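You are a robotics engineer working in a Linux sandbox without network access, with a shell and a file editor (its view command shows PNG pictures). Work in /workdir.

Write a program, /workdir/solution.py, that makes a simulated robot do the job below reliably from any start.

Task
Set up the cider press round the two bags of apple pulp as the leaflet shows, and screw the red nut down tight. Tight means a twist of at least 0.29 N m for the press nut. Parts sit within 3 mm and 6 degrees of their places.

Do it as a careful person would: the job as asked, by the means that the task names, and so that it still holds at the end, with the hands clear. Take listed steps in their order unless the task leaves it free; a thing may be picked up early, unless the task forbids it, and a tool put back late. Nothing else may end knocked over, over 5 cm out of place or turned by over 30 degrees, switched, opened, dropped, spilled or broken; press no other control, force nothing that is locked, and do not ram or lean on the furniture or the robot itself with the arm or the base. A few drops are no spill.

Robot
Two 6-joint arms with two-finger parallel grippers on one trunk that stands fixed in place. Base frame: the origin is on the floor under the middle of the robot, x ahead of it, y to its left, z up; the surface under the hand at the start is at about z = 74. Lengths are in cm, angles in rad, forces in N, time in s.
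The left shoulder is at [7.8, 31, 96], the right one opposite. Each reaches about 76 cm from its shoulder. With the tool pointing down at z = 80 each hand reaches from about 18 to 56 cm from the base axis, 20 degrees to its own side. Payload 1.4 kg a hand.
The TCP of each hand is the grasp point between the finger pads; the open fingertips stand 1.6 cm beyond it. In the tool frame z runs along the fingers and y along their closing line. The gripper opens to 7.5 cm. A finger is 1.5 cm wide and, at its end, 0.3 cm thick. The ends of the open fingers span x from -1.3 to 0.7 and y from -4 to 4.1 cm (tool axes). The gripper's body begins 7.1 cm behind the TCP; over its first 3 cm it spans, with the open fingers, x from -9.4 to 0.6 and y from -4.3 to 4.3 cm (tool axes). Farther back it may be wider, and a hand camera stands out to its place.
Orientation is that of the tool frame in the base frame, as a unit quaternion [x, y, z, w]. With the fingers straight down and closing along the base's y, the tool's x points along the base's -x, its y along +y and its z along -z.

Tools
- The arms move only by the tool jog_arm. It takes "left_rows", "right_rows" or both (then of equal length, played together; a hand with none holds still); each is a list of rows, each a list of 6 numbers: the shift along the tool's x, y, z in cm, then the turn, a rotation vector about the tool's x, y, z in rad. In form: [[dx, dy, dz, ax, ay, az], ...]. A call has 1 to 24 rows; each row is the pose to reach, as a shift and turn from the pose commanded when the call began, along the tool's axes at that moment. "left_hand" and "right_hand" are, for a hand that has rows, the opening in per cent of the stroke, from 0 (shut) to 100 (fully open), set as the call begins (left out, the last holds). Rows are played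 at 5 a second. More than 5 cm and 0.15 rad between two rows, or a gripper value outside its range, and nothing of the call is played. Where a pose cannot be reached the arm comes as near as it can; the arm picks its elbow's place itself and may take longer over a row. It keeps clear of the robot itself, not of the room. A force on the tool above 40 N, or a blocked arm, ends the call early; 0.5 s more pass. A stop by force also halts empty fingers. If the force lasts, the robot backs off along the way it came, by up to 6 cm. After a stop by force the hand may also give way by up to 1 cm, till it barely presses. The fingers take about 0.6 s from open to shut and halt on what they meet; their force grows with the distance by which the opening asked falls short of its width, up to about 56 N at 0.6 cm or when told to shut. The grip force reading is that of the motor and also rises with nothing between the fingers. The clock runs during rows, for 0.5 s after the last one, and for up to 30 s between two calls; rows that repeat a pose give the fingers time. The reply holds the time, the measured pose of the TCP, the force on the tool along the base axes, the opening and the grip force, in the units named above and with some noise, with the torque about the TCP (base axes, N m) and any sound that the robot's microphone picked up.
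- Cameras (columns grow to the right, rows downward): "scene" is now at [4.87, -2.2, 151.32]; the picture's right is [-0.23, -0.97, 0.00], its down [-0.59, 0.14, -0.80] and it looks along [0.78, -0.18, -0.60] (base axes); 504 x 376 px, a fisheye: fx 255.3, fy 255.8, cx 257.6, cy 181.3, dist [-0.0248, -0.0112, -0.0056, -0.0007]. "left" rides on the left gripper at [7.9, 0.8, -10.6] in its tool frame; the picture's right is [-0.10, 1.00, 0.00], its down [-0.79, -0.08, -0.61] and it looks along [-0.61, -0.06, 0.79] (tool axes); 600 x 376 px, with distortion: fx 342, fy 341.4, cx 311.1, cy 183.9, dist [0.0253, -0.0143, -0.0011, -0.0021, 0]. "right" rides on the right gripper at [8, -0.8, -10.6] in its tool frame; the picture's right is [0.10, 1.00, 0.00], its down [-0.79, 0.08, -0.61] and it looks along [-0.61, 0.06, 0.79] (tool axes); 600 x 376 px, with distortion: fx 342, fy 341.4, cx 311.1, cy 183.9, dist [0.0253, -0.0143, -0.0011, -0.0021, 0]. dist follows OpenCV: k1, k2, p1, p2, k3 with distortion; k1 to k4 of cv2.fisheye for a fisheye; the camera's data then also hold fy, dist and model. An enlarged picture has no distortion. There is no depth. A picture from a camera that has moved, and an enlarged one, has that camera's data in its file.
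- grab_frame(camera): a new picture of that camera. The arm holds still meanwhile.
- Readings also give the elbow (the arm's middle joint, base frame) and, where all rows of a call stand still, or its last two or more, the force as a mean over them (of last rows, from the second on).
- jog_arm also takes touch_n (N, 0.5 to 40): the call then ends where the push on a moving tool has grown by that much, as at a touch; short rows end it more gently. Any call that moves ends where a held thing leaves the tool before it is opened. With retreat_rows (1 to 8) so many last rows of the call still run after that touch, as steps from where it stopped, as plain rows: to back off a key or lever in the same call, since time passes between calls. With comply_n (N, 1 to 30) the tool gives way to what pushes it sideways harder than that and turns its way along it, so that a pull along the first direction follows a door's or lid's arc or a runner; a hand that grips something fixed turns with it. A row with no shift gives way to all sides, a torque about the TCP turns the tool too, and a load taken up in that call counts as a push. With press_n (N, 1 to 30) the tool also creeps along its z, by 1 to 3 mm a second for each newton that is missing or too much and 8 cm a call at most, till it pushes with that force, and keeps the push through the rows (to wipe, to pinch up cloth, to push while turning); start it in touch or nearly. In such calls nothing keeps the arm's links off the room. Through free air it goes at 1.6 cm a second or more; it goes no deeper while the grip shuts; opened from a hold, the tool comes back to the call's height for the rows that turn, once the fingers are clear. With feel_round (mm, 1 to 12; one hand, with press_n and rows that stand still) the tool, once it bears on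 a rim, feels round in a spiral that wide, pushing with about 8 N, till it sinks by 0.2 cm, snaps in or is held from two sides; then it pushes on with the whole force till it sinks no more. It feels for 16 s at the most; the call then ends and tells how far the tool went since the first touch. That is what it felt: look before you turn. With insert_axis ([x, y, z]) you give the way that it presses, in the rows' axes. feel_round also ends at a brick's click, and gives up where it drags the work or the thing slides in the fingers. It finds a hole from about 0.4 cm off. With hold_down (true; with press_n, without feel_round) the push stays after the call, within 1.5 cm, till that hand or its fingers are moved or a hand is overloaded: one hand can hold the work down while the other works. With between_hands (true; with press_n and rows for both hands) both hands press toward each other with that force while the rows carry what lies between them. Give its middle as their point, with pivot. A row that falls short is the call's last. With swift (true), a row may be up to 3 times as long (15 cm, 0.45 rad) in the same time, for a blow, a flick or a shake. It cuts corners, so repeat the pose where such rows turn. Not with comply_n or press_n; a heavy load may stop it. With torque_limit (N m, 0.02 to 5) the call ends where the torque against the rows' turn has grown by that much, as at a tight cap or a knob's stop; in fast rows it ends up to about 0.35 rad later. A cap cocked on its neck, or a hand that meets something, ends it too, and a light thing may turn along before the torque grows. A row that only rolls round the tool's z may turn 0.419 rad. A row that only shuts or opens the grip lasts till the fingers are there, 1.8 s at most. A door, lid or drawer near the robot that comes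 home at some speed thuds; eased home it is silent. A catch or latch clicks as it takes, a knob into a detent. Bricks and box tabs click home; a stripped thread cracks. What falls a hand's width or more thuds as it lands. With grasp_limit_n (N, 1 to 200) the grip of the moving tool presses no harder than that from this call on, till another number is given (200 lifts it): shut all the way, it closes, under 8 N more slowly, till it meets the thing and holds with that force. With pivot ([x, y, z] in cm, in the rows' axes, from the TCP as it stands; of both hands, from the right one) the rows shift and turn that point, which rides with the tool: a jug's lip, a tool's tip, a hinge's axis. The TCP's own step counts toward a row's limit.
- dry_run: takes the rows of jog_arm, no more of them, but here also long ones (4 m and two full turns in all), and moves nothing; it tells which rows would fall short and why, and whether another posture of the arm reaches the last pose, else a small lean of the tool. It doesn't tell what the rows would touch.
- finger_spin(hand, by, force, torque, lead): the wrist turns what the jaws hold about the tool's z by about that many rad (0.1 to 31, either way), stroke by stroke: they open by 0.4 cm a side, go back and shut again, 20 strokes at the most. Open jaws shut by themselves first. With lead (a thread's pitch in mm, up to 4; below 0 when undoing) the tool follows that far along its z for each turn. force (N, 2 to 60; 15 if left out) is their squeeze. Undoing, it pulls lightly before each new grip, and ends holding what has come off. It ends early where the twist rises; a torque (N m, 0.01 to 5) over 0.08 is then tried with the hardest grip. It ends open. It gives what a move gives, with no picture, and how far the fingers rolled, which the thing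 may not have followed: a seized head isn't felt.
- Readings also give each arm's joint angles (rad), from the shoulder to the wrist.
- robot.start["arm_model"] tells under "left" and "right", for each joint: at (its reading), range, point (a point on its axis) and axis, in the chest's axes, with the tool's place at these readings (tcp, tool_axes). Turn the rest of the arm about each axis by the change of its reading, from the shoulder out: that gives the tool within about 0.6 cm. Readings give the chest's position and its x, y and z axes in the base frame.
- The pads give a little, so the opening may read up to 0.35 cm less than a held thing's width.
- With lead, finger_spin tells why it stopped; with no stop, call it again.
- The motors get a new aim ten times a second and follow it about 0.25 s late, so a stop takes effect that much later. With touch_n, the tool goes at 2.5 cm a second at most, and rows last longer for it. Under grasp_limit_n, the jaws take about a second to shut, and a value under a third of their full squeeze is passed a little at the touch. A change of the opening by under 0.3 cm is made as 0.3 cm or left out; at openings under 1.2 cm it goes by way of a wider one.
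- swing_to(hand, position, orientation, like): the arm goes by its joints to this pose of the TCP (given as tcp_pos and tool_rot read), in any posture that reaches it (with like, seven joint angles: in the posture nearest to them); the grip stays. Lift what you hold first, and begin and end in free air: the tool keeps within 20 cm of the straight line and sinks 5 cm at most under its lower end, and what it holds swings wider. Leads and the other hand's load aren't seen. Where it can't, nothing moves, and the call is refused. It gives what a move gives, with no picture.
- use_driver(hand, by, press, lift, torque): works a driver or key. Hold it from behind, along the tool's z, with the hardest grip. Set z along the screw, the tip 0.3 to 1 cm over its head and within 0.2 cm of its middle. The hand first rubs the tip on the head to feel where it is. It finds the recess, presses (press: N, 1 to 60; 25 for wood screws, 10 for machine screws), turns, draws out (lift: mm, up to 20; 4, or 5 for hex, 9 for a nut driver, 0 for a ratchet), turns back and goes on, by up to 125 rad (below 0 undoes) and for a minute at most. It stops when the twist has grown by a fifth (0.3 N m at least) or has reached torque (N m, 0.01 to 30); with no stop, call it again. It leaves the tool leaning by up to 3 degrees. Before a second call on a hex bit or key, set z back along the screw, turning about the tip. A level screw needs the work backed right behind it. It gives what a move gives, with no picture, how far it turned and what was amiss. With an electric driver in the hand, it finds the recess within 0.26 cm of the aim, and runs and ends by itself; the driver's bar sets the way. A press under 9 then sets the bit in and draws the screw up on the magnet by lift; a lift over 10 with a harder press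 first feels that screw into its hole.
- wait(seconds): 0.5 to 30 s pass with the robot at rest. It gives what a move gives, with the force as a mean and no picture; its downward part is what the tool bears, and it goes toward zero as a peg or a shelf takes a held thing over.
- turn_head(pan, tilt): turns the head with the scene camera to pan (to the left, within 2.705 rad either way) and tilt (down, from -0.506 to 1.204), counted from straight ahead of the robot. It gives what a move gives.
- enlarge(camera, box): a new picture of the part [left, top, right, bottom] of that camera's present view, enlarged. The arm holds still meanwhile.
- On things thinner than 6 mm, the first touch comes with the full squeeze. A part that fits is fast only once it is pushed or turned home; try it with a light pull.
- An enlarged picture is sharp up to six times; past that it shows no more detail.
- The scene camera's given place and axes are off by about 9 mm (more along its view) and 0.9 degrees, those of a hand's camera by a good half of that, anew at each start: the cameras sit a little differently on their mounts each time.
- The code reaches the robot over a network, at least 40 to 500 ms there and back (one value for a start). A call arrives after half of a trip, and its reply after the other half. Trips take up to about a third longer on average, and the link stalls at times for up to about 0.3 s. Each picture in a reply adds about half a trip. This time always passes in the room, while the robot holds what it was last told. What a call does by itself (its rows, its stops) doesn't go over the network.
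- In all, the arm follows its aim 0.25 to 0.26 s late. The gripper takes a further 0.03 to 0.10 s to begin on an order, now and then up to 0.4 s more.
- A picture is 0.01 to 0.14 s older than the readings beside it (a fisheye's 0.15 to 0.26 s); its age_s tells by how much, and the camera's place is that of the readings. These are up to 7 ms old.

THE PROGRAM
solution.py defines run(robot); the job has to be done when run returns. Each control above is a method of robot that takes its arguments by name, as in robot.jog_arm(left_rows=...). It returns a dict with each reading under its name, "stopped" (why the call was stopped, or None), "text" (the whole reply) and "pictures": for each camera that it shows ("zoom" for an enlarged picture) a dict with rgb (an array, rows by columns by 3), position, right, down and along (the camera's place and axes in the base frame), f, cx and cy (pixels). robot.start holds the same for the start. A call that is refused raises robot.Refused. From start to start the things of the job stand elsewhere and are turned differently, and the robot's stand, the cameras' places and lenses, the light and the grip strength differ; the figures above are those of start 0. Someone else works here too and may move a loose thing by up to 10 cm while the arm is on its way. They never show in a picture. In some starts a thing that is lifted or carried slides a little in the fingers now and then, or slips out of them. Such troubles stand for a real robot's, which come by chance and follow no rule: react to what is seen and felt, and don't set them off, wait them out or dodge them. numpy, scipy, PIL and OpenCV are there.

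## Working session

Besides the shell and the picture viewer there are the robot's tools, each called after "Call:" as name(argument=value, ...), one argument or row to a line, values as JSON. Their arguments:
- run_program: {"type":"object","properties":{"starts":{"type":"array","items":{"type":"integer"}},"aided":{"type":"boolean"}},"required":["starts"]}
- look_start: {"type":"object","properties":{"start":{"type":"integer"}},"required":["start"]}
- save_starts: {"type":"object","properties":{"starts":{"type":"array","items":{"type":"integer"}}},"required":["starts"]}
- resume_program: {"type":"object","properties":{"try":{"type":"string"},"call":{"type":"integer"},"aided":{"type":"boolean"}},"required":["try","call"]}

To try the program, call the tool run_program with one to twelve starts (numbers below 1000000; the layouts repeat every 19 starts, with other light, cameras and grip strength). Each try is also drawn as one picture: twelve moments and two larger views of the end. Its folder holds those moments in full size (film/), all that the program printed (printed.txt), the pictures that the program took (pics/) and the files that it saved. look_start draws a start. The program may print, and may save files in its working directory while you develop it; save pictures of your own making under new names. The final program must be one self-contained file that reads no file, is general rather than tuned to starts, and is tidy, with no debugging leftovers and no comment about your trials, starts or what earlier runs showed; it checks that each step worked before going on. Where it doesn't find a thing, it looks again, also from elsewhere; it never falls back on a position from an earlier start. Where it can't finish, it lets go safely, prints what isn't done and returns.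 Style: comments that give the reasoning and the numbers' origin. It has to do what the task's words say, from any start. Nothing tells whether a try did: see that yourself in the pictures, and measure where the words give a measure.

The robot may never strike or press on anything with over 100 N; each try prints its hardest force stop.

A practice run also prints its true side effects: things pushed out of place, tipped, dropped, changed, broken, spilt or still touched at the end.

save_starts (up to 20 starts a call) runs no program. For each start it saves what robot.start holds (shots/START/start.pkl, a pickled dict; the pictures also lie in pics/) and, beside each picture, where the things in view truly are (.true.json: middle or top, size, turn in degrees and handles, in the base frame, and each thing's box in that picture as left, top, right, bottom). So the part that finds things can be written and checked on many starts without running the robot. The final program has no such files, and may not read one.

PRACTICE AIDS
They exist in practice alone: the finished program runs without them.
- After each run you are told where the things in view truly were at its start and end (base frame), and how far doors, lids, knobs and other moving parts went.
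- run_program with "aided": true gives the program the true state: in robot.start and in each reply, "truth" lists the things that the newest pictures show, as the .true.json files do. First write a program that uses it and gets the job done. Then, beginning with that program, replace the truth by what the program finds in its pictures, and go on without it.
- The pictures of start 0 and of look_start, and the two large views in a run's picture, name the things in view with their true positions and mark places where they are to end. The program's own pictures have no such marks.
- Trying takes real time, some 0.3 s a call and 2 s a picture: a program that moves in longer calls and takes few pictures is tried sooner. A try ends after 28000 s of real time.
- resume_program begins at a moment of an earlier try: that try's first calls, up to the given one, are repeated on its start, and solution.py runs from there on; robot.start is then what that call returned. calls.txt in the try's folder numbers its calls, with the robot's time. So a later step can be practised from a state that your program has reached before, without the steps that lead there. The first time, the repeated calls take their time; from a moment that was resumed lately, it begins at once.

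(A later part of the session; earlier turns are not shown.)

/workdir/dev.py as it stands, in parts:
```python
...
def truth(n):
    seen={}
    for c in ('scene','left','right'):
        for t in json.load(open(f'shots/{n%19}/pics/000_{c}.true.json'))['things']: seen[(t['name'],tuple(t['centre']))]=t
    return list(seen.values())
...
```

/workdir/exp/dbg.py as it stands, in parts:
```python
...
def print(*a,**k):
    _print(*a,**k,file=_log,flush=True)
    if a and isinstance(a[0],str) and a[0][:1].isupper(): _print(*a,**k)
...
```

```bash
cd /workdir && cat src/h_work.py
```

```text
# --------------------------------------------------------------------------
# Taking a part and setting it into a place
# --------------------------------------------------------------------------

NEARLY = 1.0    # a part that is no farther than this from its place is shifted there without being taken out


def approach(bench, thing, grips):
    """Brings the open fingers close before a thing, and finds it from there.

    Tells whether the grip is still about as good as planned, now that the thing's pose is better known.
    """
    arm, kind, grip = grips.arm, thing.kind, grips.only([0])
    planned = pick_costs(grip, thing, bench.obstacles())[0]

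    def target(back):
        return backed_off(thing.world @ grip.T[0], back, grip.askew)

    arm.intent = target(0)
    bench.travel(arm, arm.errors.joints_for(target(stand_off(kind))), min(grip.widths[0] + GAPE, STROKE))
    for back, extra in ((stand_off(kind), 0.3), (2.0, 0.08)):
        arm.move(target(back))
        arm.settle(target(back), 0.25)
        prior = np.c_[thing.doubt, spread((extra, extra, 0), (0, 0, 10 * extra), thing.world)]
        if arm.hand.T[2, 2] > -0.45:    # a level hand sees no top, and so judges turns worse than the head did
            prior[3:] *= 0.1
        if bench.look(arm, bench.grab(arm), thing, prior)[0] < 0.55:
            bench.phantoms.append(thing.world)
            thing.quality = 0.0
            raise Trouble(f"the {kind.name} isn't where it was seen")
        thing.quality = 1.0
        if back > 2 and pick_costs(grip, thing, bench.obstacles())[0] > planned + 4:
            return False
    return True


def grasp(bench, thing, grips):
    """Closes the fingers on the thing that they have approached; returns its pose in the hand."""
    arm, grip, width = grips.arm, grips.T[0], grips.widths[0]
    bench.changed = True
    for back, within in ((0.5, 0.15), (0.0, 0.1)):
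        target = backed_off(thing.world @ grip, back, grips.askew)
        arm.move(target, 0.5)
        arm.settle(target, within, tries=3)
    hold = inv(arm.hand.T) @ thing.world
    arm.grip(0, 18 if grips.askew else 200)     # squeezed hard by two edges, a part would squirt out
    if not -0.6 - 2 * grips.askew < arm.width - width < 0.6:
        thing.quality = 0.0
        arm.grip(min(width + GAPE, STROKE))
        withdraw(arm, stand_off(thing.kind), grips.askew)
        raise Trouble(f"the fingers didn't close on the {thing.kind.name}")
    # The pads square the part up and centre it; along their faces it stays as it was.
    return from_row(to_row(hold @ grip) * [1, 0, 1, 0, 1, 0]) @ inv(grip)


def pick(bench, thing, grips, lift=3.0):
    """Takes a thing and lifts it."""
    arm = grips.arm
    thing.T = grasp(bench, thing, grips)
    thing.parent, thing.doubt, arm.held, arm.source = arm.hand, None, thing, arm.hand.T
    arm.move(backed_off(arm.hand.T, lift, True) if grips.askew else raised(arm.hand.T, lift), 0.6)


def withdraw(arm, distance, askew=False):
    """Draws the open fingers back, slowly at first, as far as the joints allow."""
    way = np.array([backed_off(arm.hand.T, back, askew) for back in np.linspace(0, distance, 7)])
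    room = arm.leeway(way, arm.width)
    way = way[np.cumprod(room >= min(room[0] - 0.01, 0)) > 0]
    arm.move(way[:3][-1], 0.4)
    if len(way) > 3:
        arm.move(way[-1])
    arm.intent = None


def check_hold(bench, arm, askew=False):
    """Looks how the held thing lies in the fingers, and where the hand is."""
    thing, before = arm.held, arm.held.T
    loose = 3 if thing.kind in (BAG, HOOP) else 1
    usual = spread((0.15, 0.04 * loose, 0.15), (0.5 * loose, 1.2 * loose, 0.5 * loose), thing.T, PAD)
    views = bench.grab(arm, thing)
    share, rest = (0, 0) if askew else bench.look(
        arm, views, thing, usual if thing.doubt is None else np.c_[thing.doubt, 0.4 * usual])
    if share < 0.6:
        # It has turned or slid between the pads, by however much.
        turns = [np.zeros(3)] + [angle * axis for axis in np.eye(3) for angle in (-44, -33, -22, -11, 11, 22, 33, 44)]
        if askew:   # most likely the pads have squared it up, or half so
            axes = thing.kind.grips[:, :3, 1] @ thing.T[:3, :3].T
            square = np.degrees(np.cross(axes[axes[:, 1].argmax()], EY))
            turns += [share * square + angle * EY for share in (0.5, 1.05) for angle in (-14, 0, 14)]
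        guesses = [shift(*PAD) @ turned(*turn) @ shift(*-PAD) @ thing.T for turn in turns]
        bench.choose(arm, views, thing, guesses, lambda T: spread((0.5, 0.15, 0.6), 4, T, PAD))
        share, rest = bench.look(arm, views, thing, spread(0.15, 2, thing.T, PAD))
    if share < 0.6:
        thing.T, thing.quality = before, thing.quality - 0.5    # unseen twice, it is set down and sought anew
        raise Trouble(f"the {thing.kind.name} isn't in the fingers as it was")
    thing.quality = 1.0
    if rest < 0.55:
        raise Trouble("the things round the hand aren't where they were seen")
    if gap(before, thing.T)[1] > rad(12) and not askew:     # the planned way would no longer be free
        raise Trouble(f"the {thing.kind.name} has turned in the fingers")


def foot_of(arm):
    """The middle of the held thing's underside, in the hand's frame."""
    points = apply(arm.held.T, arm.held.kind.points)
    heights = points @ arm.hand.T[2, :3]
    return points[heights < heights.min() + 0.5].mean(0)


def lower(arm, target, end, entry, wiggles=()):
    """Creeps down from free air until the hand is `end` over the target or is held up; returns its height.

    The arm is soft: 4.5 mm more lag than in free air is a push of a few newtons. Held up
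    by that, it rubs the part in ever wider circles until it slips in (wiggles: each one's middle, its
    radius, and by how many degrees the part is twisted to and fro meanwhile).
    It steers only down to `entry`, from where the part is led.
    """
    foot, wiggles = foot_of(arm), list(wiggles)
    miss = arm.miss(target, foot)
    start = height = aim = -miss[2]
    lag = 1.2       # as much as friction may swallow before the arm sets out
    while height > end and arm.force[2] < 20:
        if height - aim < lag + 0.45:
            step = 0.25 if min(start - height, height - end) < 0.9 else 0.5
            aim -= step
            path = shift(z=aim)[None]
        elif wiggles and height > end + 0.55:
            step, (middle, radius, twist) = np.inf, wiggles.pop(0)
            arm.trim[:2] += 0.5 * miss[:2]
            phases, pivot = np.outer(np.linspace(0, 2 * np.pi, 9), EZ), apply(target, foot[None])[0]
            circle = pose(rot(rad(twist) * np.sin(2 * phases)), pivot + middle + radius * rot(phases)[:, 0])
            path = shift(z=aim) @ np.r_[circle @ shift(*-pivot), [np.eye(4)]]
        else:
            break
        arm.follow(arm.errors.joints_for(path @ target), 0.4)
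        miss = arm.miss(target, foot)
        moved, height = height + miss[2], -miss[2]
        print("     %.2f %.2f lag %.2f" % (aim, height, height - aim), miss[:2], arm.force, "w" * (step > 9))
        if moved > 0.5 * step:
            lag = height - aim
            arm.trim[:2] += 0.7 * miss[:2] * (height > entry)
    return height


def seat(bench, arm, place):
    """Brings the held thing into a place, still holding it; returns the turn in which it will lie."""
    thing, costs = arm.held, put_costs(present_grip(arm), place, bench.obstacles())[:, 0]
    if not np.isfinite(costs.min()):
        raise Trouble(f"the {thing.kind.name} is held so that it can't be set down there")
    nearly = place.error(thing)[0] < NEARLY and not place.led
    goal = place.turns[gap(place.world @ place.turns, thing.world)[1].argmin() if nearly else costs.argmin()]

    def target(offset=(0, 0, 0)):
        return place.world @ shift(*offset) @ goal @ inv(thing.T)

    def aim_at(offset, speed, aside=0.0):
        arm.move(target(offset), speed)
        arm.settle(target(offset), 0.15, foot_of(arm))
        check_hold(bench, arm)
        sight = unit((thing.world - arm.camera.world)[:2, 3])
        bias = shift(*aside * sight * (-1 if sight @ outward[:2] < 0 else 1))
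        arm.settle(bias @ target(offset), 0.04, foot_of(arm), 10)
        return bias

    first, hover = place.way_in
    # In doubt, it errs towards the side that the part comes from, so that a stave doesn't shove a bag.
    outward = place.world[:3, :3] @ (np.array(first) * [0.1, 0.1, 0])
    arm.intent = target()
    if not nearly:
        bench.travel(arm, arm.errors.joints_for(target(first)))
        arm.settle(target(first), 0.2, foot_of(arm))
        check_hold(bench, arm)
        bench.changed = True
        # Trays and the table differ by 4 mm, so a part that is only set down is lowered until it is felt to stand.
        end = -0.7 if place.base is None else place.drop + (-0.1 if place.led else 0.25)
        entry = hover[2] - 0.4 if place.led else -np.inf
        # If it doesn't go in, it is tried a little nearer and farther, as the hand's camera judges that least well.
        for count, aside in enumerate((0, 0, 0.25, -0.25, 0.5, -0.5) if place.led else (0, 0.12, -0.12, 0.25)):
            wiggles = [(0, 0.4, 1.2 * count), (outward, 0.7, 1.2 * count)] * place.led
            height = lower(arm, aim_at(hover, 0.6, aside) @ target(), end, entry, wiggles)
            if height < place.drop + (0.45 if place.base else 0.8):
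                break
        else:
            arm.move(target(hover))
            raise Trouble(f"the {thing.kind.name} doesn't go down into its place")
    if place.base and not place.led:
        aim_at((0, 0, place.drop), 0.4)
    return goal


def let_go(bench, arm, thing, touching=True, askew=False):
    """Opens the fingers so far that they have as much room outside as they have to the thing."""
    if touching:    # the command is eased to where the hand is, or the arm would spring when the fingers open
        arm.follow([arm.q], 0.4)
    way = np.array([backed_off(arm.hand.T, distance, askew) for distance in (0, 0.75, 1.5, 3.0)])
    openings = np.minimum(arm.width + LET_GO + np.arange(0, 1.5, 0.2), STROKE)
    inside, outside = (np.array([clearance(arm, way, opening, bodies).min() for opening in openings])
                       for bodies in ([thing], bench.obstacles(thing)))
    if arm.held:
        thing.hang_on(None)
        thing.doubt, arm.held = spread(0.15, 1.5), None
    arm.grip(openings[np.argmax(np.minimum(inside, np.minimum.accumulate(outside)) - 0.1 * openings)])


def set_down(bench, arm):
    """Rids a hand of its load by feel alone: on a bare spot, or else where it was taken from."""
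    thing, grip = arm.held, present_grip(arm)
    spot = resting_place(bench, thing, [grip])[2]
    T = spot.world @ spot.turns[put_costs(grip, spot, bench.obstacles())[:, 0].argmin()] @ grip.T[0] if spot else arm.source
    try:
        bench.travel(arm, arm.errors.joints_for(raised(T, 3.5)))
    except (Trouble, bench.robot.Refused):
        # Then it has to go on whatever is under it; but never beside the table.
        if not np.array_equal(thing.world[:2, 3].clip(*bench.area), thing.world[:2, 3]):
            raise
    bench.changed, thing.quality = True, 0.0
    lower(arm, raised(arm.hand.T, TABLE - apply(thing.world, thing.kind.points)[:, 2].min()), -2.0, -np.inf)
    topples = bool(spot) and spot.topples
    let_go(bench, arm, thing, askew=topples)
    withdraw(arm, 5.0, topples)


def put(bench, arm, place):
    """Sets the held thing into a place, lets go, and looks where it has come to rest."""
    thing = arm.held
    goal = seat(bench, arm, place)
    let_go(bench, arm, thing, place.led or place.base is None, place.topples)
    thing.T, thing.parent, place.thing = place.T @ goal, place.base, thing
    withdraw(arm, stand_off(thing.kind), place.topples)
    if place.topples:
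        thing.quality = 0.0     # it is sought anew
        return bench.survey()
    views = bench.grab(arm, thing)
    for prior in (spread((0.2, 0.2, 0.15), (1, 1, 2), thing.world), spread(0.7, 7)):
        if not bench.look(arm, views, thing, prior)[0] < 0.6:
            return
    thing.quality = 0.0
    raise Trouble(f"the {thing.kind.name} didn't stay where it was put")


# --------------------------------------------------------------------------
# Moving the pan, and screwing the nut down
# --------------------------------------------------------------------------

WITHIN_REACH = 47.5     # with the spindle farther out than this, the places behind it can't be reached
TIGHT = 0.45            # N m; the task asks for 0.29, and the reading is only good to about 0.1


def way_to_draw(bench):
    """How far the pan should be drawn towards the robot, without its rim passing the table's edge."""
    beyond = max((inv(arm.errors.base(arm.errors.state)) @ bench.pan.T)[0, 3] for arm in bench.arms) - WITHIN_REACH
    return min(beyond + 2.5, bench.pan.T[0, 3] - 10.5 - bench.area[0, 0]) if beyond > 0 else 0.0


def draw_pan_near(bench):
    """Slides the pan towards the robot by its rim; pulled by the spindle, it would tip."""
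    pan = bench.pan
    goal = shift(-way_to_draw(bench)) @ pan.T
    options = []
    for arm in bench.arms:
        grips = all_grips(arm, PAN)
        site = (pan.T @ grips.T)[:, :2, 3] - pan.T[:2, 3]
        aside = np.abs(np.arctan2(site[:, 1], -site[:, 0]))     # pulled off its middle, it swings round
        options.append(grips.plus(5 * aside + pick_costs(grips, pan, bench.obstacles())
                                  + pick_costs(grips, Node(goal, kind=PAN), bench.obstacles(pan))))
    grips = min(options, key=lambda grips: grips.cost)
    if not np.isfinite(grips.cost):
        raise Trouble("no hand can draw the pan near")
    if not approach(bench, pan, grips):
        return
    arm, hold = grips.arm, grasp(bench, pan, grips)
    target = shift(goal[0, 3] - pan.T[0, 3]) @ arm.hand.T
    arm.move(target, 0.5)
    # The arm gives by some 6 cm before the pan follows; at 9 cm, about 25 N, something is in the way.
    while arm.miss(target, PAD)[0] < -0.5 and arm.trim[0] > -9:
        arm.trim[:2] += arm.miss(target, PAD)[:2].clip((-2, -0.5), (2, 0.5))
        arm.follow([arm.errors.joints_for(target)], 0.4)
    arm.trim[:2] = 0
    moved = arm.hand.T @ hold
    pan.T = flat(*moved[:2, 3], TABLE, yaw_of(moved))
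    let_go(bench, arm, pan)
    withdraw(arm, 5.0)
    bench.survey()


def best_stroke(bench, nut):
    """The grip on the nut that allows the longest turn clockwise, and that turn (rad)."""
    angles = rad(np.arange(0, 201, 10))
    turned_nut = nut.world @ pose(rot(-angles[:, None] * EZ))
    options = []
    for arm in bench.arms:
        grips = all_grips(arm, NUT)
        grips = grips.plus(pick_costs(grips, nut, bench.obstacles()))
        if len(grips.T):
            T = turned_nut @ grips.T[:, None]
            free = arm.leeway(T, STROKE) > 0.07
            free &= arm.leeway(backed_off(T, stand_off(NUT)), STROKE) > 0.03
            arcs = angles[np.cumprod(free, axis=1).sum(1).clip(1) - 1]
            idle = np.abs(arm.q - arm.rest).max() < 0.1     # changing hands takes time
            costs = 0.3 * grips.costs - np.minimum(arcs, np.pi) + 0.5 * idle
            k = costs.argmin()
            options.append((costs[k], grips.only([k]), min(arcs[k], np.pi)))
    if not options or min(options, key=lambda option: option[0])[2] < 0.3:
        raise Trouble("no hand can turn the nut")
    return min(options, key=lambda option: option[0])[1:]


def turn_nut(bench, nut):
    """Gives the nut one stroke; returns by how much it turned (rad), and the twist at the end."""
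    grips, arc = best_stroke(bench, nut)
    if not approach(bench, nut, grips):
        return 0.0, False
    grasp(bench, nut, grips)
    arm, hold = grips.arm, inv(grips.arm.hand.T) @ nut.world
    start, angle, before, twist = nut.world, 0.0, arm.moment[2], 0.0
    for goal in np.linspace(0, arc, int(arc / 0.55) + 2)[1:]:
        # A light push makes the thread take, and lets the hand follow the nut down.
        sunk = (arm.hand.T @ hold)[2, 3] - start[2, 3] - 0.35
        path = shift(z=sunk) @ start @ pose(rot(-np.linspace(angle, goal, 5)[1:, None] * EZ)) @ inv(hold)
        arm.follow(arm.errors.joints_for(path), 1.0, torque_limit=TIGHT)
        angle, twist = goal, arm.moment[2] - before
        print("   turn %.2f" % goal, arm.miss(path[-1], hold[:3, 3]), arm.force, arm.moment, arm.reply["stopped"])
        if arm.reply["stopped"] or twist > 0.7:
            break
    now = arm.hand.T @ hold
    nut.place(shift(z=now[2, 3] - start[2, 3]) @ start @ flat(yaw=yaw_of(inv(start) @ now)))
    nut.doubt, stopped = spread((0.03, 0.03, 0.15), (0.3, 0.3, 4)), arm.reply["stopped"] or twist > 0.7
    let_go(bench, arm, nut)
    withdraw(arm, stand_off(NUT))
    return -wrap(yaw_of(inv(start) @ now) + np.pi / 2) + np.pi / 2, bool(stopped)
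```

```bash
cd /workdir && awk 'length>120{print FILENAME":"FNR": "length}' src/*.py; cat exp/ed.py; grep -n "stroke\|   turn" runs/045_start127/log.txt | tail -14 | cut -c1-260; free -m; nproc
```

```text
src/c_parts.py:152: 123
src/c_parts.py:227: 124
src/d_survey.py:208: 121
src/d_survey.py:292: 121
src/d_survey.py:362: 121
src/e_arm.py:81: 130
src/e_arm.py:120: 125
src/e_arm.py:224: 124
src/e_arm.py:307: 123
src/f_plan.py:249: 124
src/f_plan.py:268: 122
src/f_plan.py:285: 123
src/f_plan.py:306: 124
src/f_plan.py:342: 121
src/f_plan.py:343: 125
src/g_bench.py:59: 122
src/g_bench.py:118: 124
src/g_bench.py:291: 121
src/h_work.py:211: 124
src/i_job.py:34: 127
src/i_job.py:103: 174
def sub(f,a,b,n=1):
    f='src/'+[x for x in __import__('os').listdir('src') if x.startswith(f)][0] if len(f)==1 else f
    s=open(f).read(); assert s.count(a)>=1,(f,a); open(f,'w').write(s.replace(a,b) if n==0 else s.replace(a,b,n))
def cut(f,a,b,new):
    f='src/'+[x for x in __import__('os').listdir('src') if x.startswith(f)][0] if len(f)==1 else f
    s=open(f).read(); i=s.index(a); j=s.index(b,i+1) if b else len(s); open(f,'w').write(s[:i]+new+s[j:])
368:   turn 0.47 [ 0.07 -0.03 -0.31  0.   -0.   -0.02] [-0.1 -0.6  2.2] [ 0.05 -0.5   0.02] None
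369:   turn 0.93 [ 0.14  0.01 -0.33  0.01 -0.   -0.01] [-0.1  0.1  3. ] [-0.18 -0.15  0.09] None
370:   turn 1.40 [ 0.2  -0.03 -0.34  0.01 -0.01 -0.02] [-1.4 -0.1  0.2] [-0.21 -0.02  0.07] None
371:   turn 1.86 [ 0.18 -0.06 -0.33  0.01 -0.   -0.01] [-1.5 -1.3 -0.2] [-0.18 -0.03 -0.02] None
372:   turn 2.33 [ 0.13 -0.12 -0.3   0.   -0.   -0.02] [-5.8 -1.7 -0.2] [-0.23 -0.12  0.11] None
373:   turn 2.79 [ 0.11 -0.17 -0.38 -0.   -0.   -0.02] [0.1 0.8 0.7] [-0.4   0.68  0.04] None
374:stroke 2.77 False [ 0.21  0.06 19.11]
378:   turn 0.47 [ 0.1   0.01 -0.31  0.01  0.   -0.02] [-0.2 -0.1  0.5] [ 0.04 -0.19  0.06] None
379:   turn 0.93 [ 0.16  0.05 -0.33  0.    0.   -0.05] [-0.6 -1.5  1.5] [ 0.03 -0.03  0.31] None
380:   turn 1.40 [ 0.26  0.1  -0.32  0.01 -0.   -0.04] [ 1.9 -0.7  3.4] [0.18 0.22 0.35] None
382:   turn 1.86 [ 0.26  0.11 -0.39  0.01 -0.   -0.48] [2.1 0.  1. ] [0.04 0.33 0.1 ] stopped in row 4 (right hand): the torque grew by the amount asked; the commanded pose is now the measured one
383:stroke 1.38 True [ 0.21  0.08 19.14]
388:   turn 0.45 [ 0.1   0.09 -0.36 -0.01  0.01 -0.35] [-1.4 -0.4 -1.6] [ 0.16 -0.09 -0.01] stopped in row 6 (right hand): the torque grew by the amount asked; the commanded pose is now the measured one
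389:stroke 0.11 True [ 0.28 -0.03 19.22]
8:calib sets now runs/007_start{4,9}/log.pkl (load() in exp/base.py; files >40MB get lost at restarts). Two starts in one run_program call run in parallel.
               total        used        free      shared  buff/cache   available
Mem:            3984         383        3584          13         279        3600
Swap:              0           0           0
2
```

```bash
cd /workdir && for r in runs/041_start1{26,28,30,31,19,22,23}; do echo $r; grep "^stroke" $r/log.txt | tail -3 | cut -c1-200;  grep "   turn" $r/log.txt | tail -2 | cut -c1-220; grep "rests" $r/log.txt | tail -1; done; ls runs/041_start126 | grep -v "^L\|^state"
```

```text
runs/041_start126
stroke 3.13 False [ 0.19  0.09 19.24]
stroke 2.28 True [ 0.19  0.1  19.22]
stroke 0.01 True [ 0.11 -0.18 19.22]
   turn 2.62 [ 0.39 -0.12 -0.36 -0.   -0.01 -0.34] [ 0.1 -0.8  0.5] [0.16 0.03 0.  ] stopped in row 7 (right hand): the torque grew by the amount asked; the commanded pose is now the measured one
   turn 0.44 [ 0.03 -0.04 -0.36 -0.    0.   -0.43] [ 0.5 -0.9  0. ] [0.16 0.03 0.02] stopped in row 5 (right hand): the torque grew by the amount asked; the commanded pose is now the measured one
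   rests [-0.03 -0.08 -0.11  0.   -0.18  0.43]
runs/041_start128
stroke 1.92 False [ 0.06 -0.18 19.05]
stroke 0.82 True [ 0.16 -0.19 19.16]
stroke 0.02 True [ 0.12 -0.25 19.22]
   turn 0.93 [ 0.04 -0.09 -0.34  0.    0.   -0.11] [ 0.3  0.7 -0.1] [0.33 0.03 0.05] stopped in row 10 (left hand): the torque grew by the amount asked; the commanded pose is now the measured one
   turn 0.45 [-0.    0.02 -0.35  0.01  0.01 -0.44] [-0.9  0.6 -1.8] [0.31 0.06 0.06] stopped in row 4 (left hand): the torque grew by the amount asked; the commanded pose is now the measured one
   rests [ 0.07 -0.14 -0.05 -0.23 -0.05  0.91]
runs/041_start130
stroke 1.91 False [ 0.11 -0.29 19.19]
stroke 1.48 True [ 0.29 -0.03 19.07]
stroke 0.01 True [ 0.15 -0.2  19.08]
   turn 1.82 [ 0.11 -0.02 -0.39  0.02 -0.01 -0.34] [0.  0.2 2.1] [ 0.35 -0.02  0.19] stopped in row 6 (right hand): the torque grew by the amount asked; the commanded pose is now the measured one
   turn 0.45 [ 0.01  0.   -0.32  0.    0.01 -0.45] [-0.6 -0.1  0.8] [0.15 0.12 0.12] stopped in row 4 (left hand): the torque grew by the amount asked; the commanded pose is now the measured one
   rests [ 0.09 -0.11 -0.1   0.12 -0.1   0.39]
runs/041_start131
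stroke 2.43 False [ 0.12 -0.21 19.05]
stroke 0.83 True [ 0.23  0.03 19.07]
stroke 0.10 True [ 0.11 -0.2  19.1 ]
   turn 1.05 [ 0.03 -0.04 -0.32 -0.    0.01 -0.22] [0.4 0.  0.7] [ 0.06 -0.12  0.05] stopped in row 9 (right hand): the torque grew by the amount asked; the commanded pose is now the measured one
   turn 0.45 [ 0.03 -0.03 -0.35 -0.    0.01 -0.35] [-1.4  2.1  0.1] [-0.07 -0.13 -0.01] stopped in row 6 (left hand): the torque grew by the amount asked; the commanded pose is now the measured one
   rests [ 0.06 -0.01 -0.17  0.15  0.02 -0.21]
runs/041_start119
stroke 1.73 False [-0.02  0.14 19.02]
stroke 0.96 True [-0.21 -0.04 19.06]
stroke 0.15 True [-0.23  0.1  19.25]
   turn 1.36 [ 0.37  0.19 -0.38  0.02 -0.   -0.41] [ 0.5  0.6 -0.6] [ 0.14 -0.05  0.11] stopped in row 5 (right hand): the torque grew by the amount asked; the commanded pose is now the measured one
   turn 0.52 [-0.03  0.01 -0.39  0.    0.01 -0.37] [ 0.4 -0.3 -1.2] [0.02 0.22 0.06] stopped in row 7 (right hand): the torque grew by the amount asked; the commanded pose is now the measured one
   rests [-0.   -0.01 -0.17 -0.2   0.19  0.5 ]
runs/041_start122
stroke 2.26 False [ 0.19  0.03 19.14]
stroke 1.74 True [ 0.03 -0.08 19.1 ]
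stroke 0.07 True [ 0.05 -0.05 19.09]
   turn 1.92 [-0.09 -0.04 -0.41 -0.    0.   -0.18] [-1.2  0.1  0. ] [-0.2  -0.35  0.12] stopped in row 8 (left hand): the torque grew by the amount asked; the commanded pose is now the measured one
   turn 0.45 [ 0.07  0.02 -0.34  0.01  0.01 -0.39] [-0.6  2.2  0. ] [ 0.01 -0.16 -0.08] stopped in row 5 (left hand): the torque grew by the amount asked; the commanded pose is now the measured one
   rests [ 0.02 -0.   -0.13  0.22  0.22  0.12]
runs/041_start123
   rests [-0.01  0.12 -0.04 -0.55 -0.04  3.49]
calls.txt
film
film.png
log.txt
pics
printed.txt
solution.py
truth.txt
```

```bash
cd /workdir && python3 - <<'E'
import json
for l in open('runs/045_start127/truth.txt'):
    c,t=json.loads(l)
    for x in t:
        if 'nut' in x['name']: last=(c,x)
    n=[x for x in t if 'nut' in x['name']]
    if n and c>1250: print(c,n[0]['centre'],n[0]['yaw'],[ (x['name'][:6],x['centre'][2]) for x in t if x['name'] in('thrust washer','cross block')])
print(last)
E
cat runs/045_start127/printed.txt | tail; tail -30 runs/045_start127/calls.txt | cut -c1-200
```

```text
(1017, {'name': 'press nut', 'centre': [57.0, -47.5, 75.8], 'size': [10.0, 3.2, 2.8], 'yaw': -90.0, 'tilt': 0, 'foot_top_z': [74.4, 77.2]})
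The press is set up and the nut is tight.
Off: ba0.10 ba0.14 ho0.00 ha0.03 ha0.07 bl0.05 bl0.11
End calls 1705 real 2387 cpu 224
1676 2849.4 s jog_arm
1677 2852.4 s jog_arm
1678 2853.2 s jog_arm
1679 2854.5 s jog_arm
1680 2854.6 s grab_frame
1681 2857.4 s jog_arm
1682 2857.5 s grab_frame
1683 2860.3 s jog_arm
1684 2861.5 s jog_arm
1685 2862.7 s jog_arm
1686 2863.7 s jog_arm
1687 2865.2 s jog_arm
1688 2866.9 s jog_arm
1689 2868.1 s jog_arm
1690 2869.2 s jog_arm
1691 2871.2 s jog_arm
1692 2873.2 s jog_arm
1693 2874.3 s jog_arm
1694 2877.5 s jog_arm
1695 2880.7 s jog_arm
1696 2881.5 s swing_to
1697 2881.6 s grab_frame
1698 2881.7 s enlarge
1699 2881.9 s enlarge
1700 2882.0 s enlarge
1701 2882.1 s enlarge
1702 2882.2 s enlarge
1703 2882.4 s enlarge
1704 2882.5 s enlarge
1705 2882.6 s enlarge
```

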